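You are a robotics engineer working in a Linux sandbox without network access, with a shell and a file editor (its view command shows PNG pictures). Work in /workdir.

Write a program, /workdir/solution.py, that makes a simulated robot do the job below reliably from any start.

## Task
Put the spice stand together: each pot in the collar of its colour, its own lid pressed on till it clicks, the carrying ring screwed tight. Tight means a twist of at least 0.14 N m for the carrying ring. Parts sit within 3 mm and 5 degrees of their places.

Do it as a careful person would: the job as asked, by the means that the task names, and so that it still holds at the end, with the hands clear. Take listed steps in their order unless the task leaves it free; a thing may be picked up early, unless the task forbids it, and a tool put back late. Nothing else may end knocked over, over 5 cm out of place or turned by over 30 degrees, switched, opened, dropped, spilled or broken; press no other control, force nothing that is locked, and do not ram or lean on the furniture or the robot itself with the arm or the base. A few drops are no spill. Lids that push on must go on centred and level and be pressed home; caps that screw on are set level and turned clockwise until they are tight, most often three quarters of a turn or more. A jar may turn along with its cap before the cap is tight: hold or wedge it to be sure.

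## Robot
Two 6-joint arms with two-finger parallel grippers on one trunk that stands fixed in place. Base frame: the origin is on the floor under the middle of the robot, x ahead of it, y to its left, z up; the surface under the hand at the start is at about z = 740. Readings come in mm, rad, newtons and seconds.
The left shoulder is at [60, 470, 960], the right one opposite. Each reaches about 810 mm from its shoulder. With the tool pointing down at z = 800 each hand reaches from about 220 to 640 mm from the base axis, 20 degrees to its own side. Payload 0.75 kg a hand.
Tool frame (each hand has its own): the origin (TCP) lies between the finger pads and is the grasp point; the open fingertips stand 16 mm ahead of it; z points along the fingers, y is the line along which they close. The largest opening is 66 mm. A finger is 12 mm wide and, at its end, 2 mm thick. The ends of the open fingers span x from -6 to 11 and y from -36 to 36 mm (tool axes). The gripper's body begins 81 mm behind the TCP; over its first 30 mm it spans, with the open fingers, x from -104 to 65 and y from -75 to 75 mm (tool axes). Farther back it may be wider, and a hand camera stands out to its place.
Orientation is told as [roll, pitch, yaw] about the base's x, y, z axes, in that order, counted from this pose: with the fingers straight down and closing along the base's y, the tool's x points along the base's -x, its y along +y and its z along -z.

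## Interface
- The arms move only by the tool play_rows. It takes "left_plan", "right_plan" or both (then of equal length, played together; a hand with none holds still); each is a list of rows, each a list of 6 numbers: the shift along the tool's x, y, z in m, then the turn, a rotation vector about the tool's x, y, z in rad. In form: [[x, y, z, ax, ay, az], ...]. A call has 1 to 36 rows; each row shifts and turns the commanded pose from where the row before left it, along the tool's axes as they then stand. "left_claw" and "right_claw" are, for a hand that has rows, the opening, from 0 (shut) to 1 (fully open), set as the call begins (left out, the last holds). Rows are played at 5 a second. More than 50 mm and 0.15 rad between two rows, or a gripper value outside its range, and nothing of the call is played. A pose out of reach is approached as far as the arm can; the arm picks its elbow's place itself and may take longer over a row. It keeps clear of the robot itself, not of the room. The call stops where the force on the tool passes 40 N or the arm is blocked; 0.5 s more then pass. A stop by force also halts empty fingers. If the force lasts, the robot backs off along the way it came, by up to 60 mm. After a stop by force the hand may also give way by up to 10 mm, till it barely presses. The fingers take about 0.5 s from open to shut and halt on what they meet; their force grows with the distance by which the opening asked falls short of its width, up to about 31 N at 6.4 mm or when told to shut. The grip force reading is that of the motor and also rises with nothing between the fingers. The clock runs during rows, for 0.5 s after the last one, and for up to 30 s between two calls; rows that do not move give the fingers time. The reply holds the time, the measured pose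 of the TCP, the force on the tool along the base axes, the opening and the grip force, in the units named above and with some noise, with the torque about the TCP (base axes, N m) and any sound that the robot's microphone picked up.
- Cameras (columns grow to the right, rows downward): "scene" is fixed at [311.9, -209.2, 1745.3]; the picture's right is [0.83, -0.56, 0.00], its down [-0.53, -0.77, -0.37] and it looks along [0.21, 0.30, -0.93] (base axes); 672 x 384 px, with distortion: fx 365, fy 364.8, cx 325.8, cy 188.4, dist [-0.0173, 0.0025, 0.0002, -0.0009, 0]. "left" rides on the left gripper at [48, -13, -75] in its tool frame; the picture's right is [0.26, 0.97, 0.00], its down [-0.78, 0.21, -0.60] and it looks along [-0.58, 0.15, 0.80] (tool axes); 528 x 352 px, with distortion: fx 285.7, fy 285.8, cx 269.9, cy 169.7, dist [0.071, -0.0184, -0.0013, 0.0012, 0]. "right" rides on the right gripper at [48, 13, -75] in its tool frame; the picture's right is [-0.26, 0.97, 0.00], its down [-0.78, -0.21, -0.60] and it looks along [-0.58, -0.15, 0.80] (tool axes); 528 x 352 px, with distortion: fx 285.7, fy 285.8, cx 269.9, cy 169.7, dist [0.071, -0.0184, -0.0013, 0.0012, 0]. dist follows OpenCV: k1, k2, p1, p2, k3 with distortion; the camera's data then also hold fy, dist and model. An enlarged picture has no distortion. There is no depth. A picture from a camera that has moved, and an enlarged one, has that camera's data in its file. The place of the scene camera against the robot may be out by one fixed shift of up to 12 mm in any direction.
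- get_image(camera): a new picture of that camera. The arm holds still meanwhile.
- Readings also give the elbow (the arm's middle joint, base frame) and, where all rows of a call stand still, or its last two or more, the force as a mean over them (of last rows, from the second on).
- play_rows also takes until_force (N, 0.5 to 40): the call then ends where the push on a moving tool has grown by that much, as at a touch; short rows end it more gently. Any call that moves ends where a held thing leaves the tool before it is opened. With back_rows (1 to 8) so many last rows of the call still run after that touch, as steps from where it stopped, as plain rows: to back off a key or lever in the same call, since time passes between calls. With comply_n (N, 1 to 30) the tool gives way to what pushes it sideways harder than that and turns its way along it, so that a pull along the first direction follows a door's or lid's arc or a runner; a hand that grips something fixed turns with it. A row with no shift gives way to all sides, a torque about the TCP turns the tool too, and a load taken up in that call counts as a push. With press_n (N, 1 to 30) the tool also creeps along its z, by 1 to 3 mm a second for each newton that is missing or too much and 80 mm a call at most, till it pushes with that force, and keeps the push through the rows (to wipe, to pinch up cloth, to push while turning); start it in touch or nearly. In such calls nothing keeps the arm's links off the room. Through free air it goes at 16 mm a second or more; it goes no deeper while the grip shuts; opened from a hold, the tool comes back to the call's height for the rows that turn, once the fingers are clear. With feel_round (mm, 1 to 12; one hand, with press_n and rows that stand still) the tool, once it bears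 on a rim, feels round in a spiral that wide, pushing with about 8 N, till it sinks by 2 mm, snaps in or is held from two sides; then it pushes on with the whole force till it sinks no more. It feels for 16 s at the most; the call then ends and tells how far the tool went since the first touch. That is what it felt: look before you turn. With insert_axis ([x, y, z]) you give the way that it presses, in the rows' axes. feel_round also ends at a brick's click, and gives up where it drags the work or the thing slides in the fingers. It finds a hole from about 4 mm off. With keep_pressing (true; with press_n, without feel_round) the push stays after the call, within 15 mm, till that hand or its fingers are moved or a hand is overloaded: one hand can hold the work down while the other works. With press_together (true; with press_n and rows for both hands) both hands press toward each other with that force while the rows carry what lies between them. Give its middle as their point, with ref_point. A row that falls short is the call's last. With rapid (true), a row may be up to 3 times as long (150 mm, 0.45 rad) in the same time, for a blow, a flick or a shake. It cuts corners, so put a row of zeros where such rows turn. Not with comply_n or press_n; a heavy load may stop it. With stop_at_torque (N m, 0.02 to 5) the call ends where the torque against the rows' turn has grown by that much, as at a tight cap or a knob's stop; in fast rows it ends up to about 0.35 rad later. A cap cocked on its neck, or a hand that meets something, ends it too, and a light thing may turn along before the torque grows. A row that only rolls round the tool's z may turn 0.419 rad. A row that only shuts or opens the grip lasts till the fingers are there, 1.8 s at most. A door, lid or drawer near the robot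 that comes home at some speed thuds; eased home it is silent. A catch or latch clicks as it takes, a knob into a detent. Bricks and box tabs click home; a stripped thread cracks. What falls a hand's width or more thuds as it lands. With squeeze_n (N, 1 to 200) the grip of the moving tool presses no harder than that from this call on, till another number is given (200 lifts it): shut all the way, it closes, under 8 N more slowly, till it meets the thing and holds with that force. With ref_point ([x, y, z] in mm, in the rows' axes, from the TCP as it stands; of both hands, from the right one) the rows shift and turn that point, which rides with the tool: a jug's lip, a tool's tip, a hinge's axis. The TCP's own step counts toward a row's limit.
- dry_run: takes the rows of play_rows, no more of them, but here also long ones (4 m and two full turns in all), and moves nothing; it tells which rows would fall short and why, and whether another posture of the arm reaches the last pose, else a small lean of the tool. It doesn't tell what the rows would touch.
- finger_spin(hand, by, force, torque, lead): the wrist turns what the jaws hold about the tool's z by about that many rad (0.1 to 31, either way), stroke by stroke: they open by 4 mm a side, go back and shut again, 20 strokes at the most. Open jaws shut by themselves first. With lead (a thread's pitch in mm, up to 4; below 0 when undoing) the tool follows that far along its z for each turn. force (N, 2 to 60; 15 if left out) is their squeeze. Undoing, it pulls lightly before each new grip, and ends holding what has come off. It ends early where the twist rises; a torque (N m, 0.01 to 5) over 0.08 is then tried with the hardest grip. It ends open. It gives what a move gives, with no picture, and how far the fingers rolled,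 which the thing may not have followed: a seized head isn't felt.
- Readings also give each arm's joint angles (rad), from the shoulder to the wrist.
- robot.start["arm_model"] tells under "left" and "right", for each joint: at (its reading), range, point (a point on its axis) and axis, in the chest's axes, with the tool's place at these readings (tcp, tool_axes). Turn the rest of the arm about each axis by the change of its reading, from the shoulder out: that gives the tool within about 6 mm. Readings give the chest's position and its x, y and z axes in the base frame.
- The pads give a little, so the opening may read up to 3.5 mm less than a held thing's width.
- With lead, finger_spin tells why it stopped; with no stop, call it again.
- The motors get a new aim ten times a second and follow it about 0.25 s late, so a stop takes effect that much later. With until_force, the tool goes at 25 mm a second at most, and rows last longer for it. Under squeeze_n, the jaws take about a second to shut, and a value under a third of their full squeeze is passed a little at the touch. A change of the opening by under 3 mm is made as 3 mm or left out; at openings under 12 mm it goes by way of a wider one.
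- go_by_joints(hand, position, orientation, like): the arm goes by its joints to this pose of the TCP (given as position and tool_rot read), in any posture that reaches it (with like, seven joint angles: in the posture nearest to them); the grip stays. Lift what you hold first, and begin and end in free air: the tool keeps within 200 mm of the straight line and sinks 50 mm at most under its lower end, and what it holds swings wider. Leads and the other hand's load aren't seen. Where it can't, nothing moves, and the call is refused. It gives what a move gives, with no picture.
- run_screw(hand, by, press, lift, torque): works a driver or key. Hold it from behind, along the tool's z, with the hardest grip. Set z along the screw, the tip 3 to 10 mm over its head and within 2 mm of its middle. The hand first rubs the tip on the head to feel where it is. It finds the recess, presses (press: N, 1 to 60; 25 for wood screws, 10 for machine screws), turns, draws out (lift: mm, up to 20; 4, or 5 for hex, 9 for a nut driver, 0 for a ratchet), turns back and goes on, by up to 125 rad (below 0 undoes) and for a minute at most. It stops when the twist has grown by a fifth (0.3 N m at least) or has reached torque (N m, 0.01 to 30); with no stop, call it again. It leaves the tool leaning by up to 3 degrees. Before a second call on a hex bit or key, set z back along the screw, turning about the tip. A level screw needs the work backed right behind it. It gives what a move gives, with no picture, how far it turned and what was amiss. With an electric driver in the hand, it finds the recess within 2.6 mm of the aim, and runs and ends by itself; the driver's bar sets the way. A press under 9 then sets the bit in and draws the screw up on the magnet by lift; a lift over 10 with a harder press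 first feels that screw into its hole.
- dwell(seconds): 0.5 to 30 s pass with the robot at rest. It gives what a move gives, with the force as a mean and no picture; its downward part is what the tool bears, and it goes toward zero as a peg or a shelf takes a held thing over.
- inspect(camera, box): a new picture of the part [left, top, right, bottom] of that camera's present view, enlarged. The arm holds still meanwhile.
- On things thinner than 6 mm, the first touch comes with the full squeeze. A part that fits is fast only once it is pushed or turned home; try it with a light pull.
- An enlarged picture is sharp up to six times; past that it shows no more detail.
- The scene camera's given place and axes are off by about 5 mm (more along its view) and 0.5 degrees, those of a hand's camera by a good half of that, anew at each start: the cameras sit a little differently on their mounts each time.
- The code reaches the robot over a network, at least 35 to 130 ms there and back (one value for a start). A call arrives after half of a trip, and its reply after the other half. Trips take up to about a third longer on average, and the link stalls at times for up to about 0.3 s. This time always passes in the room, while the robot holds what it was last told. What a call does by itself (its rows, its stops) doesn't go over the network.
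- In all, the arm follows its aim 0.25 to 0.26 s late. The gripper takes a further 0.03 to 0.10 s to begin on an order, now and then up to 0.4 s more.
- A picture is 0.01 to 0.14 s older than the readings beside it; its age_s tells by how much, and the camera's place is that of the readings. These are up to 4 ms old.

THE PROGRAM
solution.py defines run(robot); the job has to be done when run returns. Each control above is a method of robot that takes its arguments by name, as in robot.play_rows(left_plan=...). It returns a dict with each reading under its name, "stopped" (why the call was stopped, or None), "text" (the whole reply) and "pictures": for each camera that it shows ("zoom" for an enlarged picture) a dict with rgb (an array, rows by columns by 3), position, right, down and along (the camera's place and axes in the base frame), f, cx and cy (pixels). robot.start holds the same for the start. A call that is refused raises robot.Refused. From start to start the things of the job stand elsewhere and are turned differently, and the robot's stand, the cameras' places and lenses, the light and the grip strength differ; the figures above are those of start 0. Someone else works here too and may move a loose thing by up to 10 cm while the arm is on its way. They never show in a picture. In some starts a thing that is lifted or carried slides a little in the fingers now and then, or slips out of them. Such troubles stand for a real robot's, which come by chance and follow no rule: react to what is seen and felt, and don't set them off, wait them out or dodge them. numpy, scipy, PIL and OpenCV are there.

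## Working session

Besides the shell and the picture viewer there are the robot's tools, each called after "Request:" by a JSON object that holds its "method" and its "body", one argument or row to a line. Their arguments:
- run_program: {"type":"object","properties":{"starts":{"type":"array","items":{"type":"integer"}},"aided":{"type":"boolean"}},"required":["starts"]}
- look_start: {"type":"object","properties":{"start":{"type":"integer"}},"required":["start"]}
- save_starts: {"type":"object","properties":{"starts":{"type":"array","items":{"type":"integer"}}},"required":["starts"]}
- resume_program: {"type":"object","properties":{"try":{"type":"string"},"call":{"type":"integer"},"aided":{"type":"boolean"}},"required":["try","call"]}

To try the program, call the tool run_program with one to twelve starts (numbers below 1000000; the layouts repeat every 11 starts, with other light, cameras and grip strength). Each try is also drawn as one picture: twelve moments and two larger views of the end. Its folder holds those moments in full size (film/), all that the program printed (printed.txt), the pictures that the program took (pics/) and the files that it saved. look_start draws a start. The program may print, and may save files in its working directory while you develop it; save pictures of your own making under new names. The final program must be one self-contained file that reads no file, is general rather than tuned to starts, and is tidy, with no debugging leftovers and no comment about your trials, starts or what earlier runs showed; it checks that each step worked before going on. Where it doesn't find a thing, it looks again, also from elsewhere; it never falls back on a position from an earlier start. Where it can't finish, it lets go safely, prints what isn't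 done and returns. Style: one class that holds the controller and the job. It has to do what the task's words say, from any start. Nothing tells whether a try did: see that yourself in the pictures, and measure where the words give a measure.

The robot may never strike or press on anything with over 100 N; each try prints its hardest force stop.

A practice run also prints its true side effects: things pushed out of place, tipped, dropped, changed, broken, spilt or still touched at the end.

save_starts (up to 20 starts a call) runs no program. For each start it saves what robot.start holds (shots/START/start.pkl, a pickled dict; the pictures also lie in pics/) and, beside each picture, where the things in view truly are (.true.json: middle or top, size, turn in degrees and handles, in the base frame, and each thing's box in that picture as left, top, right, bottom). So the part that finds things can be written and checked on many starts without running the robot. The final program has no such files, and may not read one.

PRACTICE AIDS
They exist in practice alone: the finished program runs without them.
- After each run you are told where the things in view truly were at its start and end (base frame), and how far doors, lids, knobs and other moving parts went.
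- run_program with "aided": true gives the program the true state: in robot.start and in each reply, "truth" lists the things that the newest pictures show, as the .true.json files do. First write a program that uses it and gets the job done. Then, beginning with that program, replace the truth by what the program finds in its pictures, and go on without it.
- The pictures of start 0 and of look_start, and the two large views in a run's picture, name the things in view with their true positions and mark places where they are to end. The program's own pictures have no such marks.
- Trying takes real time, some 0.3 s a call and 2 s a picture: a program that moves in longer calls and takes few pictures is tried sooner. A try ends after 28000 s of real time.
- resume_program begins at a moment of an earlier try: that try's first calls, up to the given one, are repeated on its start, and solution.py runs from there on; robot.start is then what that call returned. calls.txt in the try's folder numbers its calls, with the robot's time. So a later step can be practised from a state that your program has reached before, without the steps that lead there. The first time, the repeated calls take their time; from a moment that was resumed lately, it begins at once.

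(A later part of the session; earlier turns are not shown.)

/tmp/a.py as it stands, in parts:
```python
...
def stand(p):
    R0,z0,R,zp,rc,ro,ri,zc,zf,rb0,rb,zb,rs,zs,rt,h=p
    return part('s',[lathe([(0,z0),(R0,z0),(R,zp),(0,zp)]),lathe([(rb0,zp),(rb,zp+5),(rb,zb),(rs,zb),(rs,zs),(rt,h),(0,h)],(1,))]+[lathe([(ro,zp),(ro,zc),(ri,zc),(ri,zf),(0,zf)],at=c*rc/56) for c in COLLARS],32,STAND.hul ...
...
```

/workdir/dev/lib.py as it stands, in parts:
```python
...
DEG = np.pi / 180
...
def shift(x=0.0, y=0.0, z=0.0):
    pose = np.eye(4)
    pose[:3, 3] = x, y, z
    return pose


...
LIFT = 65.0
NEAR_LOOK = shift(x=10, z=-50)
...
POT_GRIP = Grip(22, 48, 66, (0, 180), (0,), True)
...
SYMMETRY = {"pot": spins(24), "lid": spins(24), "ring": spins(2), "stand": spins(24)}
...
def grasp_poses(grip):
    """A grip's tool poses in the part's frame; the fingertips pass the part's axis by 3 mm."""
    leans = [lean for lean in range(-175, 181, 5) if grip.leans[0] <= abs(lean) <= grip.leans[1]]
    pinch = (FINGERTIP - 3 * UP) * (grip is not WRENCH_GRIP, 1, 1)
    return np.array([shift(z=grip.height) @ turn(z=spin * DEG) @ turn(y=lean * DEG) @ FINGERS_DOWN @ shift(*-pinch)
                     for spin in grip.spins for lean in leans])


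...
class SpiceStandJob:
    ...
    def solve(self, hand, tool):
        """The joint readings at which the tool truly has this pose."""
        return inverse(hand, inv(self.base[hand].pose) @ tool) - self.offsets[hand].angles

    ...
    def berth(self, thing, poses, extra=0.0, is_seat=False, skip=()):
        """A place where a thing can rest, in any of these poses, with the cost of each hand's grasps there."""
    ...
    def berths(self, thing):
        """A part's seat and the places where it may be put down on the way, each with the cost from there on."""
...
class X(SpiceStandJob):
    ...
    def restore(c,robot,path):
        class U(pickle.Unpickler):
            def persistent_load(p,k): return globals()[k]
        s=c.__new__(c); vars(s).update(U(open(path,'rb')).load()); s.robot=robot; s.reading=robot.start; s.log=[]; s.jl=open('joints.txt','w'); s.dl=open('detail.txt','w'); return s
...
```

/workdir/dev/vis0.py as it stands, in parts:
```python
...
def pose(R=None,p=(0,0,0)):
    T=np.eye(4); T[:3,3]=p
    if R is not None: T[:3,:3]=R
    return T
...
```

```bash
cd /workdir; cat dev/xbase.py dev/x9.py src/build.sh dev/ed.py; cat runs/032_start10/printed.txt | head -80
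```

```text
import pickle,time,sys
np.set_printoptions(precision=1,suppress=True,linewidth=250)
TN={'round spice stand':(STAND,None),'carrying ring':(RING,None)}
for c in COLOURS: TN[c+' spice pot']=(POT,c); TN[c+' pot lid']=(LID,c)
def truth_pose(t,shape):
    T=shift(*t['centre'])@turn(z=t['yaw']*DEG)
    if shape is RING: T=T@turn(x=t['tilt']*DEG)
    return T@shift(*-shape.middle)
def nm(t): return (t.colour+' ' if t.colour else '')+t.kind
class X(SpiceStandJob):
    def __init__(s,robot):
        super().__init__(robot); s.truth={t['name']:t for t in robot.start.get('truth',[])}; s.log=[]; s.verbose=False; s.n=0; s.n0=0; s.jl=open('joints.txt','w'); s.dl=open('detail.txt','w')
    def p(s,*a,loud=False):
        print(*a,file=s.dl,flush=True)
        if loud or s.verbose: print(*a)
    def call(s,control,**a):
        r=super().call(control,**a); s.n+=1
        if control not in('inspect','get_image'):
            h=a.get('hand') or ('left' if 'left_plan' in a else 'right'); fr=sys._getframe(1); st=[]
            while fr and fr.f_code.co_name!='run': st.append(fr.f_code.co_name); fr=fr.f_back
            with np.printoptions(precision=3): s.jl.write('%d %.1f %s %s aim %s q %s'%(s.n,s.reading['time'],h[0],'<'.join(x for x in st if x not in('play','drive','follow'))[:40],s.aim[h],s.joints(h)))
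            s.jl.write(' p %s F %s M %s w %.1f\n'%(s.tool(h)[:3,3],s.force(h),np.array(s.reading[h+'_moment'])*100,s.opening(h))); s.jl.flush()
        for t in r.get('truth') or []: s.truth[t['name']]=t
        extra=[l for l in r['text'].split('\n') if l and not l.startswith(('time','left_','right_','chest','truth')) and 'joints allow' not in l ]
        if (extra and control not in('get_image','inspect')) or r.get('stopped'):
            t=str([e[:110] for e in extra]); s.p('   !!',s.n,control,s.reading['time'],t,loud=not any(k in t for k in('snap','torque')))
        return r
    def trace(s,view,thing,fit):
        if fit is None: s.p('   no fit'); return
        shape=thing.shape if thing else finger_shape(s.opening(view.camera))
        im=view.rgb[:,:,::-1].copy(); P,_=visible_outline(view,shape,fit.seen,2.5)
        for u in project(view,carry(fit.seen,P)) if len(P) else []: cv2.circle(im,(int(u[0]*16),int(u[1]*16)),14,(255,0,255),-1,cv2.LINE_AA,4)
        n=len(s.log); name=nm(thing) if thing else 'fingers'; who=sys._getframe(2).f_code.co_name; who=sys._getframe(1).f_code.co_name[5:]+'<'+who
        cv2.putText(im,'%s %.2f e%.0f'%(name,fit.score,fit.evidence),(70,18),0,.6,(0,255,255),2); cv2.imwrite('t%03d.jpg'%n,im)
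        held=thing is not None and view.camera in s.held and s.held[view.camera].thing is thing
        was=None if thing is None else s.camera_pose(view)@inv(s.camera_on_hand(view.camera))@s.held[view.camera].pose if held else thing.pose
        s.log.append(dict(name=name,who=who,view={k:v for k,v in vars(view).items() if k not in('tones','maps')},seen=fit.seen,score=fit.score,ev=fit.evidence,cam=s.camera_pose(view),was=was,opening=s.opening(view.camera) if view.camera in HANDS else 0,truth=dict(s.truth)))
        d=difference(s.camera_pose(view)@fit.seen,was,thing.pivot) if thing else difference(fit.seen,inv(s.camera_on_hand(view.camera)))
        s.p('   t%d #%d %s %s %s %.2f e%.0f'%(n,s.n,view.camera[0],who,name,fit.score,fit.evidence),d[:3],'tilt %.1f'%(tilt_of(s.camera_pose(view)@fit.seen)/DEG),loud=fit.score<.5)
    def checkpoint(s):
        class P(pickle.Pickler):
            def persistent_id(p,o): return next((k for k,v in globals().items() if v is o and (k.endswith('_GRIP') or k in('POT','LID','RING','STAND'))),None) if isinstance(o,(Grip,SimpleNamespace)) else None
        P(open('state%d.pkl'%s.n,'wb')).dump({k:v for k,v in vars(s).items() if k not in('robot','log','jl','dl','reading') and not callable(v)}); s.p('checkpoint',s.n)
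    @classmethod
    def restore(c,robot,path):
        class U(pickle.Unpickler):
            def persistent_load(p,k): return globals()[k]
        s=c.__new__(c); vars(s).update(U(open(path,'rb')).load()); s.robot=robot; s.reading=robot.start; s.log=[]; s.jl=open('joints.txt','w'); s.dl=open('detail.txt','w'); return s
    def save(s):
        for l in s.log: l['view']['rgb']=cv2.imencode('.jpg',l['view']['rgb'],[1,97])[1] if l['view']['rgb'].ndim==3 else l['view']['rgb']
        pickle.dump(s.log,open('log.pkl','wb'))
    def force(s,h): return np.array(s.reading[h+'_wrist_force'])
    def learn(s,view,thing,fit):
        p=thing.pose; ok=super().learn(view,thing,fit); d=difference(thing.pose,p,thing.pivot)
        if s.surprise>3.5 or not ok: s.p('      surprise %.1f'%s.surprise,ok,nm(thing),d[:3],d[3:]/DEG,loud=not ok)
        return ok
    def grip(s,th,hands=HANDS):
        g=super().grip(th,hands)
        if g: d=difference(s.tool(g.hand),th.pose@g.local,FINGERTIP); s.p('gripped',nm(th),g.hand,'cost %.1f tilt %.0f'%(g.cost,180-tilt_of(s.tool(g.hand))/DEG),'w',s.opening(g.hand),'miss',d[:3],d[3:]/DEG,'F',s.force(g.hand),'call',s.n)
        else: s.p('NO GRIP',nm(th),s.n,loud=True)
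        return g
    def note(s,t,h,goal):
        d=difference(s.tool(h),goal,s.held[h].pose[:3,3] if h in s.held else ORIGIN); s.p('  ',t,d[:3],'F',s.force(h),'Mz',s.twist(h),'w',s.opening(h),'snap' if 'snap' in s.sounds else '',s.n)
    def calibrate(s,h):
        ok=super().calibrate(h); s.p('cal',h,ok,s.offsets[h].angles/DEG,s.base[h].pose[:3,3],s.mount[h].pose[:3,3],loud=not ok); return ok
    def step_done(s): s.wait('left',1); s.checkpoint()
    def advance(s,th,aside=False):
        n=s.n; ok=super().advance(th,aside); s.p('ADV',nm(th),'ok' if ok else 'FAILED','seated' if th.seat is not None else '','#%d'%n,'%.0f'%s.reading['time'],loud=True); return ok
    def survey(s):
        super().survey(); s.p('SURVEY','#%d'%s.n,'new:',[t.kind for t in s.loose() if t.found and not t.checked] if any(t.colour for t in s.parts) else '','lost:',[nm(t) for t in s.loose() if not t.found],loud=True); s.p('   ',[(t.kind[0],carry(t.pose,t.pivot).round().tolist(),round(tilt_of(t.pose)/DEG)) for t in s.loose() if t.found and not t.checked])
    def candidates(s,chart,shape,on):
        t0=time.process_time(); c=super().candidates(chart,shape,on); s.p('   cand',shape.name,on,'%.0fs'%(time.process_time()-t0),[(round(k.weight),k.middle.round().tolist(),round(tilt_of(k.pose)/DEG)) for k in sorted(c,key=lambda k:-k.weight)[:6]]); return c
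    def chart(s,camera,zoom):
        c=super().chart(camera,zoom); cv2.imwrite('chart%03d.jpg'%s.n,c.rgb[:,:,::-1]); return c
    def check_parts(s):
        new=any(t.found and not t.checked for t in s.loose()); ok=super().check_parts()
        if new:
            s.p('collars',s.collar_colours,(s.stand.tints[:,:3]/s.stand.tints[:,3:]*100).round().tolist())
            for t in s.loose(): s.p('   ',nm(t),t.found,carry(t.pose,t.pivot),'tilt %.0f'%(tilt_of(t.pose)/DEG),(t.tints[:,:3]/(t.tints[:,3:]+1e-9)*100).round(),t.tints[:,3])
        return ok
    def put_back(s):
        ok=super().put_back(); s.p('BACK',ok,(s.stand.pose-s.home)[:2,3],loud=True); return ok
def load_view(l):
    v=SimpleNamespace(**l['view'])
    if v.rgb.ndim<3: v.rgb=cv2.imdecode(v.rgb,1)
    v.screen=getattr(v,'screen',None); v.tones=np.log(cv2.GaussianBlur(v.rgb.astype(np.float32),(0,0),0.6)+30); v.maps={}; return v
def drawfit(v,shape,seen,k=1,gap=2.5):
    im=cv2.resize(v.rgb[:,:,::-1],None,fx=k,fy=k,interpolation=cv2.INTER_CUBIC); P,_=visible_outline(v,shape,seen,gap)
    for u in (project(v,carry(seen,P))+.5)*k-.5: cv2.circle(im,(int(u[0]*16),int(u[1]*16)),12,(255,0,255),-1,cv2.LINE_AA,4)
    return im

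def run(robot):
    s=X(robot)
    try: s.run()
    finally: s.save()
#!/bin/sh
# usage: src/build.sh [experiment]  -> solution.py
cd /workdir
if [ -n "$1" ]; then cat src/[a-y]_*.py dev/xbase.py dev/$1.py > solution.py; else cat src/[a-z]_*.py > solution.py; fi
cat src/[a-y]_*.py dev/xbase.py > dev/lib.py
python3 -c "import ast;ast.parse(open('solution.py').read())"
def sub(p,pairs):
    p='/workdir/src/'+p; s=open(p).read()
    for a,b in pairs:
        assert s.count(a)==1,(p,s.count(a),a)
        s=s.replace(a,b)
    open(p,'w').write(s)
def between(p,a,b,new):
    p='/workdir/src/'+p; s=open(p).read(); i=s.index(a); j=s.index(b,i+1) if b else len(s)
    open(p,'w').write(s[:i]+new+s[j:])
SURVEY #38 new:  lost: []
ADV white pot ok seated #77 154
ADV red pot ok seated #103 196
ADV green pot ok seated #131 233
ADV blue pot ok seated #160 314
ADV blue lid ok seated #221 350
ADV green lid ok seated #248 400
ADV white lid ok  #282 434
ADV white lid ok seated #305 479
ADV red lid ok seated #339 520
ADV ring ok  #370 560
ADV ring ok seated #393 735
```

```bash
cd /workdir; awk '/ADV ring ok  #370/{f=1} f' runs/032_start10/detail.txt | cut -c1-170 | head -90; grep -n "seat " runs/032_start10/detail.txt | cut -c1-90
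```

```text
ADV ring ok  #370 560
checkpoint 393
   t108 #397 l <locate ring 0.66 e125 [-0.3  0.   0.6] tilt 0.2
   t109 #400 l <grip ring 0.57 e92 [-0.4  0.3  0.7] tilt 0.3
gripped ring left cost 1.1 tilt 0 w 38.1 miss [-0.8 -0.8 -1.5] [-0.1 -0.  -0.5] F [ 2.3 -1.2  4.4] call 406
   t110 #408 l _held<check_hold ring 0.63 e98 [0.2 0.2 0. ] tilt 1.2
   t111 #410 l <look stand 0.73 e456 [ 0.2 -0.4  0.5] tilt 0.0
   t112 #411 l _held<check_hold ring 0.61 e91 [ 0.1 -0.1  0.1] tilt 0.3
   t113 #413 l <look stand 0.78 e456 [-0.1  0.4 -0.1] tilt 0.1
   t114 #414 l _held<check_hold ring 0.65 e98 [-0.2  0.1  0.1] tilt 0.3
   hover [ 0.   0.3 15.1] F [ 2.  -2.   2.1] Mz -0.01 w 38.1  415
   down [0.  0.4 5.3] F [-1.6 -0.3  1. ] Mz 0.0 w 38.1  416
   stroke [-0.9 -0.   1. ] F [-3.1 -0.3 13.7] Mz 0.11 w 38.1  418
   t115 #423 l <regrip stand 0.74 e466 [-0.6  1.  -0.5] tilt 0.1
   stroke [-0.5  1.2  0.9] F [-4.3  3.3 -0.2] Mz 0.1 w 6.2  430
   t116 #434 l <regrip stand 0.74 e660 [-1.1  0.2 -0.4] tilt 0.3
   stroke [-0.8  2.2  0.4] F [ 7.5 -6.2 14.1] Mz 0.06 w 4.3  438
   t117 #442 l <regrip stand 0.74 e680 [-0.3  0.2  0. ] tilt 0.2
   stroke [ 0.5 -0.4  1.4] F [-12.4   9.   -0.5] Mz 0.04 w 6.5  446
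   t118 #450 l <regrip stand 0.74 e643 [-0.6 -0.1 -0.1] tilt 0.1
   stroke [-2.3  2.4 -0.9] F [-0.8  0.3 12.8] Mz 0.21 w 3.7  456
   tighten [0. 0. 0.] F [-8.2  5.   5.9] Mz 0.2 w 3.7  458
   tighten [0. 0. 0.] F [-7.6  5.5  5.5] Mz 0.22 w 3.7  459
   tighten [0. 0. 0.] F [-7.2  5.9  5.9] Mz 0.23 w 3.7  460
   t119 #464 l <regrip stand 0.72 e626 [ 0.  -0.4 -0.1] tilt 0.1
   !! 470 play_rows 721.4 ['stopped in row 3 (left hand): the torque grew by the amount asked; the commanded pose is now the measured one']
   stroke [ 0.4 -0.1  1. ] F [-5.4  5.  -3.6] Mz -0.28 w 4.3  470
   tighten [0. 0. 0.] F [-6.4  4.5  3.2] Mz 0.29 w 4.0  472
   tighten [0. 0. 0.] F [ 7.7 -6.1 11.5] Mz 0.28 w 4.0  473
   tighten [0. 0. 0.] F [ 8.  -5.9 12. ] Mz 0.25 w 4.0  474
   tighten [0. 0. 0.] F [ 8.2 -7.3 12.1] Mz 0.52 w 4.0  475
   t120 #480 l <confirm stand 0.72 e731 [-0.6  0.6  0.1] tilt 0.2
   t121 #481 l <confirm ring 0.57 e70 [-0.9  0.8  1.5] tilt 0.3
   seat ring [-0.2  0.3  1. ] 0.1 [0. 0. 0.] F [12.3 -9.1  0.1] Mz 0.02 w 61.4  481
ADV ring ok seated #393 735
checkpoint 482
55:   seat pot [ 0.4  0.2 -0.1] 0.0 [0. 0. 0.] F [ 9.  -5.8 -2.8] Mz 0.02 w 65.7  102
70:   seat pot [-0.4 -0.6  0.2] 0.1 [0. 0. 0.] F [ 8.  -3.  -3.5] Mz 0.13 w 66.0  130
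85:   seat pot [-1.   0.7  0. ] 0.0 [0. 0. 0.] F [ 0.   0.6 -3.8] Mz 0.07 w 66.0  159
116:   seat pot [-0.1 -0.   0. ] 0.0 [0. 0. 0.] F [ 7.  11.  -3.9] Mz 0.06 w 65.7  220
133:   seat lid [-0.3  0.6  0.1] 0.0 [0. 0. 0.] F [11.8 -9.2 -0.9] Mz -0.01 w 35.6 snap 24
152:   seat lid [ 0.1 -0.2  0.1] 0.0 [0. 0. 0.] F [ 0.3 -1.2 -3.6] Mz 0.11 w 35.6 snap 281
179:   seat lid [-0.2  0.1  0.7] 0.0 [0. 0. 0.] F [ 8.2 -5.7 -2.6] Mz 0.03 w 35.6 snap 338
198:   seat lid [-0.6  0.4  0.1] 0.0 [0. 0. 0.] F [-14.    8.6  -1.9] Mz -0.02 w 35.6 snap
240:   seat ring [-0.2  0.3  1. ] 0.1 [0. 0. 0.] F [12.3 -9.1  0.1] Mz 0.02 w 61.4  481
```

Request:
{"method": "run_program", "body": {
  "starts": [0,2,4],
  "aided": true
}}

```text
start 0: the program ran to its end; ended at 835 s after 538 calls; force stops 0; side effects: none; picture: runs/033_start0/film.png
truly, at the start (base frame, mm): round spice stand middle [537.0, 129.0, 766.0], turned 82.0 degrees; red spice pot middle [673.0, -81.0, 769.0], turned 55.0 degrees; green spice pot middle [585.0, 277.0, 769.0], turned -53.0 degrees; blue spice pot middle [527.0, -230.0, 769.0], turned -85.0 degrees; white spice pot middle [616.0, 409.0, 769.0], turned 21.0 degrees; red pot lid middle [508.0, 349.0, 764.0], turned -17.0 degrees; green pot lid middle [434.0, -146.0, 764.0], turned -129.0 degrees; blue pot lid middle [490.0, 455.0, 764.0], turned -87.0 degrees; white pot lid middle [409.0, -58.0, 764.0], turned 72.0 degrees; carrying ring middle [642.0, -197.0, 759.0], turned -158.0 degrees; grey felt board middle [549.0, 137.0, 750.0], turned -90.0 degrees
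truly, at the end (base frame, mm): round spice stand middle [514.0, 145.0, 766.0], turned 81.0 degrees; red spice pot middle [469.0, 112.0, 777.0], turned 47.0 degrees; green spice pot middle [480.0, 191.0, 777.0], turned -76.0 degrees; blue spice pot middle [558.0, 178.0, 777.0], turned 82.0 degrees; white spice pot middle [546.0, 100.0, 777.0], turned -91.0 degrees; red pot lid middle [469.0, 112.0, 805.0], turned -42.0 degrees; green pot lid middle [480.0, 191.0, 805.0], turned -79.0 degrees; blue pot lid middle [558.0, 178.0, 805.0], turned 11.0 degrees; white pot lid middle [546.0, 100.0, 805.0], turned 93.0 degrees; carrying ring middle [514.0, 145.0, 821.0], turned 141.0 degrees
SURVEY #38 new:  lost: []
ADV white pot ok seated #74 158
ADV red pot ok seated #104 206
ADV blue pot ok  #137 238
   t46 #166 l <grip blue pot 0.04 e-110 [ 7.3 -3.2  2.5] tilt 3.6
NO GRIP blue pot 166
ADV blue pot FAILED  #160 251
SURVEY #180 new: ['pot'] lost: []
ADV green pot ok seated #182 304
ADV blue pot ok seated #211 343
ADV green lid ok  #240 375
ADV green lid ok seated #261 429
ADV blue lid ok seated #299 469
ADV red lid ok seated #330 517
ADV white lid ok seated #367 566
ADV ring ok  #403 608
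ADV ring ok  #425 646
ADV ring ok seated #447 831

start 2: the program ran to its end; ended at 704 s after 529 calls; force stops 0; side effects: none; picture: runs/033_start2/film.png
truly, at the start (base frame, mm): round spice stand middle [536.0, 113.0, 766.0], turned -85.0 degrees; red spice pot middle [669.0, -50.0, 769.0], turned 105.0 degrees; green spice pot middle [680.0, 264.0, 769.0], turned -43.0 degrees; blue spice pot middle [521.0, -309.0, 765.0], turned -126.0 degrees; white spice pot middle [652.0, 350.0, 769.0], turned -19.0 degrees; red pot lid middle [476.0, 395.0, 764.0], turned 15.0 degrees; green pot lid middle [489.0, -207.0, 764.0], turned -31.0 degrees; blue pot lid middle [423.0, -31.0, 764.0], turned -163.0 degrees; white pot lid middle [423.0, -126.0, 764.0], turned -163.0 degrees; carrying ring middle [588.0, -266.0, 759.0], turned -100.0 degrees; grey felt board middle [559.0, 88.0, 750.0], turned -90.0 degrees
truly, at the end (base frame, mm): round spice stand middle [512.0, 130.0, 766.0], turned -84.0 degrees; red spice pot middle [669.0, -50.0, 769.0], turned 105.0 degrees; green spice pot middle [555.0, 94.0, 777.0], turned -82.0 degrees; blue spice pot middle [477.0, 87.0, 777.0], turned 74.0 degrees; white spice pot middle [469.0, 164.0, 777.0], turned -178.0 degrees; red pot lid middle [476.0, 395.0, 764.0], turned 15.0 degrees; green pot lid middle [555.0, 94.0, 805.0], turned -178.0 degrees; blue pot lid middle [477.0, 87.0, 805.0], turned -21.0 degrees; white pot lid middle [469.0, 164.0, 805.0], turned 98.0 degrees; carrying ring middle [512.0, 130.0, 821.0], turned 156.0 degrees
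SURVEY #41 new:  lost: []
ADV white pot ok seated #76 156
NO GRIP red pot 111
ADV red pot FAILED  #111 158
SURVEY #128 new: [] lost: []
ADV green pot ok seated #128 210
ADV blue pot ok seated #163 249
NO GRIP red pot 191
ADV red pot FAILED  #191 250
SURVEY #208 new: [] lost: []
NO GRIP red pot 208
ADV red pot FAILED  #208 255
SURVEY #224 new: [] lost: []
NO GRIP red pot 224
ADV red pot FAILED  #224 259
SURVEY #240 new: [] lost: []
NO GRIP red pot 240
ADV red pot FAILED  #240 263
SURVEY #256 new: [] lost: []
NO GRIP red pot 256
ADV red pot FAILED  #256 267
SURVEY #272 new: [] lost: []
ADV blue lid ok seated #272 318
ADV white lid ok seated #303 371
ADV green lid ok  #340 406
ADV green lid ok seated #365 461
ADV ring ok  #402 501
ADV ring ok seated #424 700

start 4: the program ran to its end; ended at 904 s after 592 calls; force stops 0; side effects: none; picture: runs/033_start4/film.png
truly, at the start (base frame, mm): round spice stand middle [560.0, 25.0, 766.0], turned -90.0 degrees; red spice pot middle [588.0, 205.0, 769.0], turned 55.0 degrees; green spice pot middle [690.0, 214.0, 769.0], turned -137.0 degrees; blue spice pot middle [530.0, -207.0, 769.0], turned 93.0 degrees; white spice pot middle [600.0, 297.0, 769.0], turned 139.0 degrees; red pot lid middle [430.0, 181.0, 764.0], turned 148.0 degrees; green pot lid middle [487.0, -288.0, 764.0], turned -24.0 degrees; blue pot lid middle [437.0, 281.0, 764.0], turned 49.0 degrees; white pot lid middle [439.0, -178.0, 764.0], turned 57.0 degrees; carrying ring middle [614.0, -292.0, 759.0], turned 154.0 degrees; grey felt board middle [560.0, 25.0, 750.0], turned -90.0 degrees
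truly, at the end (base frame, mm): round spice stand middle [488.0, 113.0, 766.0], turned -89.0 degrees; red spice pot middle [527.0, 154.0, 777.0], turned 102.0 degrees; green spice pot middle [529.0, 75.0, 777.0], turned 121.0 degrees; blue spice pot middle [449.0, 73.0, 777.0], turned -100.0 degrees; white spice pot middle [448.0, 152.0, 777.0], turned -42.0 degrees; red pot lid middle [527.0, 154.0, 805.0], turned 88.0 degrees; green pot lid middle [529.0, 75.0, 805.0], turned 141.0 degrees; blue pot lid middle [449.0, 73.0, 805.0], turned -41.0 degrees; white pot lid middle [448.0, 152.0, 805.0], turned 177.0 degrees; carrying ring middle [488.0, 113.0, 821.0], turned -89.0 degrees
SURVEY #41 new:  lost: []
ADV red lid ok  #60 113
ADV green pot ok seated #149 282
   t46 #189 l <grip white pot 0.04 e-110 [ 9.3 -2.4 -1.1] tilt 4.2
NO GRIP white pot 189
ADV white pot FAILED  #184 290
SURVEY #206 new: ['pot'] lost: []
ADV blue pot ok seated #208 352
ADV red pot ok seated #240 400
ADV white pot ok seated #272 446
ADV blue lid ok seated #304 482
ADV red lid ok seated #334 529
ADV green lid ok seated #371 581
ADV white lid ok seated #404 629
ADV ring ok  #438 669
   !! 465 play_rows 680.8 ["right hand out of reach, approached as far as the arm can: row 19 (row 19: the arm would meet the robot's body"]
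NO GRIP ring 465
ADV ring FAILED  #460 681
SURVEY #482 new: [] lost: []
ADV ring ok  #482 724
ADV ring ok seated #503 890
BACK False [-72.8  89.7]
BACK False [-73.2  89.8]
BACK False [-73.3  89.8]
```

View /workdir/runs/033_start4/film.png

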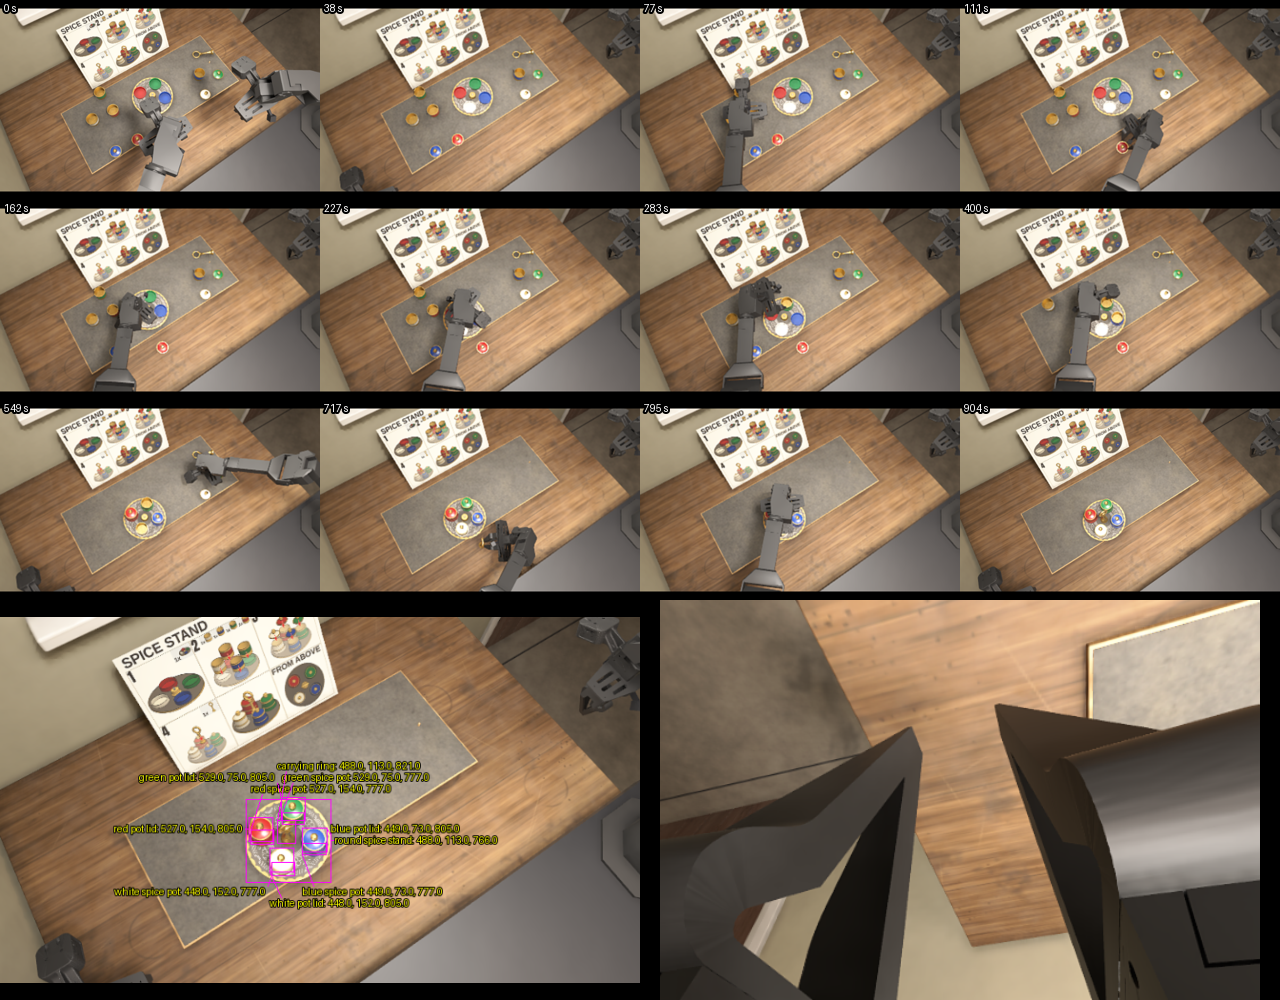

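```bash
cd /workdir; awk '/ADV white lid ok seated #404/{f=1} f' runs/033_start4/detail.txt | cut -c1-170 | grep -v "tighten\|regrip\|cand " | head -70; awk '$1>=455 && $1<=466' runs/033_start4/joints.txt | cut -c1-260; tail -8 runs/033_start4/joints.txt | cut -c1-260; ls runs/033_start2 | grep state
```

```text
ADV white lid ok seated #404 629
checkpoint 438
   t112 #441 r <locate ring 0.69 e164 [-2.5  0.2 -0.2] tilt 95.4
   t113 #444 r <grip ring 0.72 e112 [-1.2 -0.8 -0.1] tilt 94.9
gripped ring right cost 29.1 tilt 8 w 7.9 miss [-0.7 -0.9 -1.4] [-0.2 -0.  -0.3] F [-3.9 -0.7  2.7] call 448
   t114 #450 r _held<check_hold ring 0.74 e44 [-0.7 -0.6 -2.3] tilt 95.4
   t115 #453 r _held<check_hold ring 0.65 e37 [-0.2  0.2  1.8] tilt 96.8
   t116 #459 r <locate ring 0.69 e107 [ 0.7 -0.8 -0.9] tilt 97.0
ADV ring ok  #438 669
checkpoint 460
   t117 #463 r <locate ring 0.64 e129 [-0.1  1.   1.5] tilt 95.6
   !! 465 play_rows 680.8 ["right hand out of reach, approached as far as the arm can: row 19 (row 19: the arm would meet the robot's body"]
NO GRIP ring 465
ADV ring FAILED  #460 681
checkpoint 466
   t118 #468 s <locate stand 0.79 e1717 [-0.5  0.9  0.8] tilt 0.3
SURVEY #482 new: [] lost: []
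    []
   t119 #485 l <locate ring 0.72 e155 [ 0.4 -2.  -0.2] tilt 95.9
   t120 #488 l <grip ring 0.67 e99 [-0.5  0.   1.2] tilt 95.1
gripped ring left cost 21.2 tilt 50 w 7.9 miss [-0.8 -0.6  0.1] [-0.2  0.1 -0.1] F [-2.2  6.9  3.5] call 491
   t121 #493 l _held<check_hold ring 0.64 e47 [-0.1 -1.   0.1] tilt 95.0
   t122 #496 l _held<check_hold ring 0.71 e54 [-1.1  0.5  0.3] tilt 3.1
   t123 #502 l <locate ring 0.66 e110 [ 6.4 -2.6 -0.9] tilt 0.4
ADV ring ok  #482 724
checkpoint 503
   t124 #506 l <locate ring 0.72 e120 [ 0.4 -0.8 -1.5] tilt 0.4
   t125 #509 l <grip ring 0.72 e128 [-0.3  0.3 -0.3] tilt 0.2
gripped ring left cost 1.1 tilt 0 w 38.2 miss [-1.3 -0.1 -0. ] [0.2 0.1 0.2] F [ 1.6 -0.8  7.4] call 512
   t126 #514 l _held<check_hold ring 0.72 e120 [ 0.5 -1.1  0.4] tilt 0.7
   t127 #516 l <look stand 0.76 e505 [0.1 0.5 0.3] tilt 0.8
   t128 #517 l _held<check_hold ring 0.66 e106 [-0.3 -0.5  1.3] tilt 0.6
   t129 #519 l <look stand 0.74 e451 [-0.1 -0.3  0.4] tilt 0.5
   t130 #520 l _held<check_hold ring 0.67 e101 [-0.1  0.3 -0.2] tilt 0.2
   hover [ 0.2  0.3 13.1] F [-10.1   8.7  -1.9] Mz -0.04 w 38.2  524
   down [0.2 0.8 6.5] F [12.  -9.7 -1.9] Mz 0.02 w 38.2  525
   stroke [-2.3 -0.3  2.2] F [-5.4  1.9  0.3] Mz 0.05 w 38.2  527
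   stroke [-4.8  5.3 -0.9] F [ 5.9 -4.3  4.6] Mz 0.05 w 4.3  536
   stroke [-2.9  1.2  0.3] F [ 2.2 -3.8 -0.1] Mz 0.02 w 4.3  546
   stroke [-3.6  1.9 -4.1] F [-5.2  3.8  5. ] Mz 0.06 w 3.2  554
   stroke [-3.5  2.1 -0.6] F [-7.3  5.5 -0.1] Mz 0.03 w 4.3  563
   !! 571 play_rows 874.4 ['stopped in row 9 (left hand): the torque grew by the amount asked; the commanded pose is now the measured one']
   stroke [-0.4 -0.8  0.4] F [-4.7  5.2 -4.4] Mz -0.23 w 4.3  571
   t136 #582 l <confirm stand 0.76 e810 [-0.3  0.7  0.5] tilt 0.5
   t137 #583 l <confirm ring 0.62 e76 [-0.3 -0.  -0.4] tilt 0.3
   seat ring [-0.1 -0.2 -0.6] 0.1 [0. 0. 0.] F [10.9 -9.6 -0.2] Mz 0.02 w 61.9  583
ADV ring ok seated #503 890
checkpoint 584
   t138 #587 l <locate stand 0.71 e877 [-0.2  0.   0.5] tilt 0.1
BACK False [-72.8  89.7]
   t139 #589 l <locate stand 0.72 e878 [-0.4  0.1  0.2] tilt 0.1
BACK False [-73.2  89.8]
   t140 #591 l <locate stand 0.71 e885 [-0.1 -0.1  0.2] tilt 0.1
BACK False [-73.3  89.8]
455 664.0 r glide<put_down<advance<advance<assemble< aim [0.981 0.921 1.074 0.19  1.083 0.956] q [0.984 0.93  1.079 0.188 1.087 0.955] p [340.8  -0.3 761.1] F [-2.8 -5.3  3. ] M [-16.  -6.   2.] w 7.9
456 665.6 r wait<let_go<put_down<advance<advance<ass aim [0.981 0.921 1.074 0.19  1.083 0.956] q [0.984 0.932 1.079 0.188 1.086 0.955] p [341.    0.  760.8] F [ 0.2 -1.3  2. ] M [-11.   9.   0.] w 25.9
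457 667.3 r glide<let_go<put_down<advance<advance<as aim [0.976 0.829 1.062 0.19  1.135 0.961] q [0.983 0.888 1.065 0.185 1.136 0.965] p [342.9   1.7 788. ] F [ 0.4  0.3 -4.4] M [18. -8. -3.] w 25.9
458 668.7 r glide<let_go<put_down<advance<advance<as aim [0.988 0.769 1.094 0.189 1.168 0.971] q [0.99  0.826 1.094 0.185 1.168 0.974] p [336.7  -1.1 814.1] F [ 3.4  4.  -4.3] M [17. -6. -3.] w 25.9
460 670.1 l wait<step_done<assemble<finish aim [ 0.02  -0.27   2.074 -0.028  1.285 -0.008] q [ 0.024 -0.257  2.082 -0.03   1.281 -0.003] p [337.7 471.6 989.3] F [ 0.3  0.9 -0.8] M [-2.  0. -1.] w 36.0
461 671.5 r wait<take_turn<visit<grip<grip<take<adva aim [0.988 0.769 1.094 0.189 1.168 0.971] q [0.99  0.824 1.094 0.185 1.169 0.974] p [336.7  -1.  815.1] F [ 3.9  4.6 -3.5] M [12. -6.  0.] w 65.9
462 674.3 r travel<face<<genexpr><visit<grip<grip<ta aim [ 1.049  0.435  1.62   0.086  0.777 -0.003] q [1.049 0.483 1.618 0.084 0.78  0.005] p [300.7 -39.1 846.4] F [ 4.6  8.  -2.6] M [-13.  12.  -7.] w 65.9
464 676.4 r wait<grip<grip<take<advance<advance<asse aim [ 1.049  0.435  1.62   0.086  0.777 -0.003] q [1.049 0.483 1.62  0.084 0.777 0.   ] p [300.6 -38.8 846.5] F [ 4.8  8.5 -1.7] M [-16.  10.  -3.] w 25.9
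465 680.8 r travel<grip<grip<take<advance<advance<as aim [ 1.419  0.845  1.444 -0.963  1.036  2.058] q [ 1.419  0.733  1.501 -0.956  1.117  2.053] p [287.  -10.5 834.3] F [-1.2 -6.4  3.7] M [ -9.   1. -14.] w 25.9
466 681.7 l wait<step_done<assemble<finish aim [ 0.02  -0.27   2.074 -0.028  1.285 -0.008] q [ 0.024 -0.257  2.082 -0.03   1.281 -0.003] p [337.7 471.6 989.4] F [0.1 0.2 0.4] M [5. 3. 0.] w 36.0
580 888.6 l glide<let_go<advance<advance<assemble<fi aim [-0.685  0.762  0.857 -0.029  1.475  0.847] q [-0.684  0.792  0.864 -0.028  1.473  0.831] p [485.6 110.7 903. ] F [ 0.6  0.1 -4.1] M [-11. -15.  -2.] w 61.9
581 889.9 l glide<let_go<advance<advance<assemble<fi aim [-0.672  0.728  0.868 -0.031  1.513  0.869] q [-0.672  0.757  0.866 -0.03   1.511  0.85 ] p [484.7 119.3 921.5] F [10.9 -9.6 -0.2] M [ -1. -11.   2.] w 61.9
584 891.2 l wait<step_done<assemble<finish aim [-0.672  0.728  0.868 -0.031  1.513  0.869] q [-0.672  0.754  0.866 -0.03   1.511  0.85 ] p [484.3 119.3 922.2] F [10.9 -9.   0.1] M [ 1. -5.  2.] w 61.9
585 892.2 l wait<take_turn<visit<put_back<put_back<f aim [-0.672  0.728  0.868 -0.031  1.513  0.869] q [-0.672  0.752  0.871 -0.03   1.511  0.85 ] p [483.8 119.7 921.8] F [12.1 -9.5  0.8] M [13.  8. -2.] w 65.9
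586 894.7 l travel<face<<genexpr><visit<put_back<put aim [-0.69   0.402  1.538 -0.031  0.997  0.   ] q [-0.684  0.421  1.534 -0.033  1.004 -0.009] p [434.7 152.1 900.1] F [ 7.5 -5.6 -1.8] M [13. 10.  1.] w 65.9
588 897.3 l travel<face<<genexpr><visit<put_back<put aim [-0.689  0.447  1.541 -0.024  0.993 -0.001] q [-0.686  0.422  1.541 -0.023  0.995 -0.014] p [434.5 152.7 897.1] F [ 0.8 -0.5  3.1] M [ 3. 16. -2.] w 65.9
590 899.9 l travel<face<<genexpr><visit<put_back<put aim [-0.68   0.453  1.542 -0.031  0.993  0.005] q [-0.681  0.429  1.543 -0.031  0.991 -0.014] p [434.9 154.3 892.9] F [ 1.1 -0.6  2.3] M [ 8.  7. -3.] w 65.9
592 904.4 l travel<park<finish aim [ 0.022 -0.234  2.071 -0.027  1.291  0.007] q [ 0.026 -0.239  2.096 -0.045  1.276 -0.002] p [334.5 468.3 979.9] F [ 5.9 -1.5  0.2] M [  2. -13.   2.] w 65.9
state111.pkl
state112.pkl
state163.pkl
state191.pkl
state192.pkl
state209.pkl
state225.pkl
state241.pkl
state25.pkl
state257.pkl
state303.pkl
state340.pkl
state365.pkl
state402.pkl
state424.pkl
state528.pkl
state76.pkl
```

```bash
cd /workdir; cat > dev/off.py <<'E'
from lib import *
import lib,os
class Fake:
    class Refused(Exception): pass
    def __init__(s): s.start={}
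def load(path):
    path=os.path.abspath(path); d=os.getcwd(); os.chdir('/tmp'); s=X.restore(Fake(),path); os.chdir(d); return s
E
cd dev; cat > t1.py <<'E'
from off import *
s=load('../runs/033_start2/state111.pkl')
th=[t for t in s.parts if t.kind=='pot' and t.colour=='red'][0]
print(th.pose[:3,3], s.stand.pose[:3,3], s.offsets['right'].angles/DEG)
b=s.berth(th,th.pose@SYMMETRY['pot'])
leans=[lean for lean in range(-175,181,5)]
for k,c in b.costs.items():
    m=c.min(axis=0); print(k[0],[(l,round(x,1)) for l,x in zip(leans,m) if np.isfinite(x)])
for bb in s.berths(th):
    print(bb.is_seat,bb.poses[0][:3,3],bb.onward)
    for k,c in bb.costs.items():
        m=c.min(axis=0); print('   ',k[0],[(l,round(x,1)) for l,x in zip(leans,m) if np.isfinite(x) and l<=0])
tools=(th.pose@SYMMETRY['pot'])[:,None]@grasp_poses(POT_GRIP)
for l in range(-55,-30,5):
    t=tools[:,leans.index(l)]
    for way in (t,t@NEAR_LOOK,shift(z=LIFT)@t):
        q=s.solve('right',way); i=np.nanargmin(np.abs(q[:,3])) if np.isfinite(q).any() and np.isfinite(q[:,3]).any() else 0
        with np.printoptions(precision=2): print(l,q[i])
E
python3 t1.py
```

```text
[670.2 -46.5 750.1] [516.1 129.7 750. ] [-0.3  0.1 -0.5  1.4  0.6 -0.4]
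left []
right [(50, np.float64(9.2))]
True [551.3 173.3 758. ] 0.0
    left [(-50, np.float64(8.4)), (-45, np.float64(7.3)), (-40, np.float64(6.3)), (-35, np.float64(5.4)), (-30, np.float64(4.6)), (-25, np.float64(3.8)), (-20, np.float64(3.1)), (-15, np.float64(2.5)), (-10, np.float64(2.1)), (-5, np.float64(1.7)), (0, np.float64(1.4))]
    right []
False [325.4   0.  740. ] 7.841909788643767
    left [(-50, np.float64(6.6)), (-45, np.float64(5.5)), (-40, np.float64(4.6)), (-35, np.float64(3.8)), (-30, np.float64(3.0)), (-25, np.float64(2.3)), (-20, np.float64(1.7)), (-15, np.float64(1.2)), (-10, np.float64(0.9)), (-5, np.float64(0.6)), (0, np.float64(0.4))]
    right [(-50, np.float64(6.6)), (-45, np.float64(5.5)), (-40, np.float64(4.6)), (-35, np.float64(3.8)), (-30, np.float64(3.0)), (-25, np.float64(2.3)), (-20, np.float64(1.7)), (-15, np.float64(1.2)), (-10, np.float64(0.9)), (-5, np.float64(0.6)), (0, np.float64(0.4))]
False [325.4 110.  740. ] 7.848000263083397
    left [(-50, np.float64(6.6)), (-45, np.float64(5.5)), (-40, np.float64(4.6)), (-35, np.float64(3.8)), (-30, np.float64(3.0)), (-25, np.float64(2.4)), (-20, np.float64(1.8)), (-15, np.float64(1.3)), (-10, np.float64(0.9)), (-5, np.float64(0.6)), (0, np.float64(0.5))]
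    right [(-50, np.float64(6.6)), (-45, np.float64(5.5)), (-40, np.float64(4.6)), (-35, np.float64(3.7)), (-30, np.float64(2.9)), (-25, np.float64(2.2)), (-20, np.float64(1.7)), (-15, np.float64(1.3))]
False [ 325.4 -140.   740. ] 9.898171197138565
    left [(-50, np.float64(6.6)), (-45, np.float64(5.5)), (-40, np.float64(4.6)), (-35, np.float64(3.7)), (-30, np.float64(2.9)), (-25, np.float64(2.2)), (-20, np.float64(2.8))]
    right [(-50, np.float64(6.6)), (-45, np.float64(5.6)), (-40, np.float64(4.6)), (-35, np.float64(3.8)), (-30, np.float64(3.0)), (-25, np.float64(2.4)), (-20, np.float64(1.8)), (-15, np.float64(1.3)), (-10, np.float64(0.9)), (-5, np.float64(0.6)), (0, np.float64(0.5))]
-55 [ 0.64  1.15  0.87 -0.48  0.17  0.51]
-55 [ 0.37  1.24  0.61  0.98  0.9  -1.44]
-55 [ 0.64  1.02  0.91 -0.33  0.26  0.36]
-50 [ 0.63  1.18  0.76 -0.25  0.33  0.28]
-50 [ 0.64  0.94  1.17 -0.48  0.17  0.52]
-50 [ 0.63  1.06  0.79 -0.2   0.43  0.23]
-45 [ 0.63  1.23  0.6  -0.16  0.52  0.19]
-45 [ 0.64  0.96  1.06 -0.24  0.34  0.28]
-45 [ 0.63  1.12  0.61 -0.14  0.63  0.16]
-40 [0.73  nan  nan  nan  nan  nan]
-40 [ 0.64  1.    0.92 -0.15  0.52  0.19]
-40 [0.73  nan  nan  nan  nan  nan]
-35 [0.72  nan  nan  nan  nan  nan]
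-35 [ 0.63  1.07  0.73 -0.11  0.73  0.15]
-35 [0.72  nan  nan  nan  nan  nan]
```

```bash
cd /workdir; python3 - <<'E'
import pickle,json,glob,numpy as np
s=pickle.load(open('shots/0/start.pkl','rb'))
for h in('left','right'):
    print(h,[(j['range']) for j in s['arm_model'][h]['joints']] if 'joints' in s['arm_model'][h] else s['arm_model'][h])
for k in range(11):
    t=json.load(open(glob.glob('shots/%d/pics/*scene.true.json'%k)[0]))
    t=t if isinstance(t,list) else t.get('things',t)
    out=[]
    for o in t:
        if 'centre' not in o or 'board' in o['name']: continue
        c=np.array(o['centre']); d=min(np.hypot(c[0]-60,c[1]-470),np.hypot(c[0]-60,c[1]+470))
        if d>660 or o.get('tilt',0)>3 and 'ring' not in o['name']: out.append((o['name'],c.round().tolist(),round(d),o.get('tilt')))
    print(k,out)
E
```

```text
left {'at': [0.37245, 0.21572, 0.0, 1.46695, -0.00157, 1.47306, 0.37036], 'range': [[-3.05433, 3.05433], [-1.81514, 1.22173], [0.0, 0.0], [0.03491, 3.10669], [-3.05433, 3.05433], [-1.8326, 2.19911], [-3.05433, 3.05433]], 'point': [[60.0, 470.0, -48.0], [60.0, 470.0, 0.0], [60.0, 470.0, 0.0], [174.0, 425.5, 280.3], [359.1, 353.1, 257.9], [451.7, 317.0, 246.8], [450.4, 317.7, 142.0]], 'axis': [[0.0, 0.0, -1.0], [0.3639, 0.9315, 0.0], [0.0, 0.0, 0.0], [0.3639, 0.9315, 0.0], [-0.9256, 0.3616, 0.1118], [0.364, 0.9314, 0.0015], [0.0127, -0.0066, 0.9999]], 'slides': [False, False, False, False, False, False, False], 'tcp': [449.2, 318.3, 47.0], 'tool_axes': [[-0.9999, 0.0014, 0.0119], [0.0015, 1.0, 0.0066], [-0.0119, 0.0066, -0.9999]]}
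right {'at': [0.98524, 0.67527, 0.0, 0.79168, 0.00087, 1.68948, 0.98245], 'range': [[-3.05433, 3.05433], [-1.81514, 1.22173], [0.0, 0.0], [0.03491, 3.10669], [-3.05433, 3.05433], [-1.8326, 2.19911], [-3.05433, 3.05433]], 'point': [[60.0, -470.0, -48.1], [60.0, -470.0, 0.0], [60.0, -470.0, 0.0], [189.3, -275.0, 196.9], [299.3, -109.2, 217.6], [354.2, -26.3, 228.0], [353.3, -27.5, 123.2]], 'axis': [[0.0, 0.0, 1.0], [-0.8334, 0.5527, 0.0], [0.0, 0.0, 0.0], [-0.8334, 0.5527, 0.0], [0.5497, 0.8289, 0.1035], [-0.8335, 0.5526, 0.0009], [-0.009, -0.012, -0.9999]], 'slides': [False, False, False, False, False, False, False], 'tcp': [352.5, -28.7, 28.3], 'tool_axes': [[-1.0, -0.0021, 0.0083], [-0.0022, 0.9999, -0.012], [-0.0082, -0.012, -0.9999]]}
0 [('red spice pot', [673.0, -81.0, 769.0], 726, 0)]
1 [('red spice pot', [648.0, -55.0, 769.0], 720, 0)]
2 [('red spice pot', [669.0, -50.0, 769.0], 740, 0), ('blue spice pot', [521.0, -309.0, 765.0], 488, 17)]
3 [('round spice stand', [560.0, 33.0, 766.0], 664, 0), ('red spice pot', [700.0, 202.0, 769.0], 694, 0), ('carrying ring', [681.0, -224.0, 757.0], 668, 85)]
4 [('round spice stand', [560.0, 25.0, 766.0], 669, 0), ('green spice pot', [690.0, 214.0, 769.0], 680, 0)]
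5 [('round spice stand', [543.0, 13.0, 766.0], 665, 0), ('red spice pot', [672.0, 68.0, 769.0], 732, 0), ('green spice pot', [635.0, -131.0, 769.0], 667, 0)]
6 [('blue spice pot', [672.0, -214.0, 769.0], 663, 0), ('green pot lid', [512.0, -322.0, 760.0], 476, 18)]
7 [('round spice stand', [551.0, 22.0, 766.0], 665, 0), ('blue spice pot', [571.0, -373.0, 765.0], 520, 19), ('white pot lid', [475.0, -367.0, 761.0], 428, 26)]
8 [('red spice pot', [638.0, -129.0, 769.0], 671, 0)]
9 [('red spice pot', [611.0, -48.0, 769.0], 694, 0), ('blue spice pot', [605.0, -286.0, 765.0], 575, 17)]
10 [('red spice pot', [685.0, 129.0, 769.0], 712, 0), ('carrying ring', [654.0, -149.0, 759.0], 675, 95)]
```

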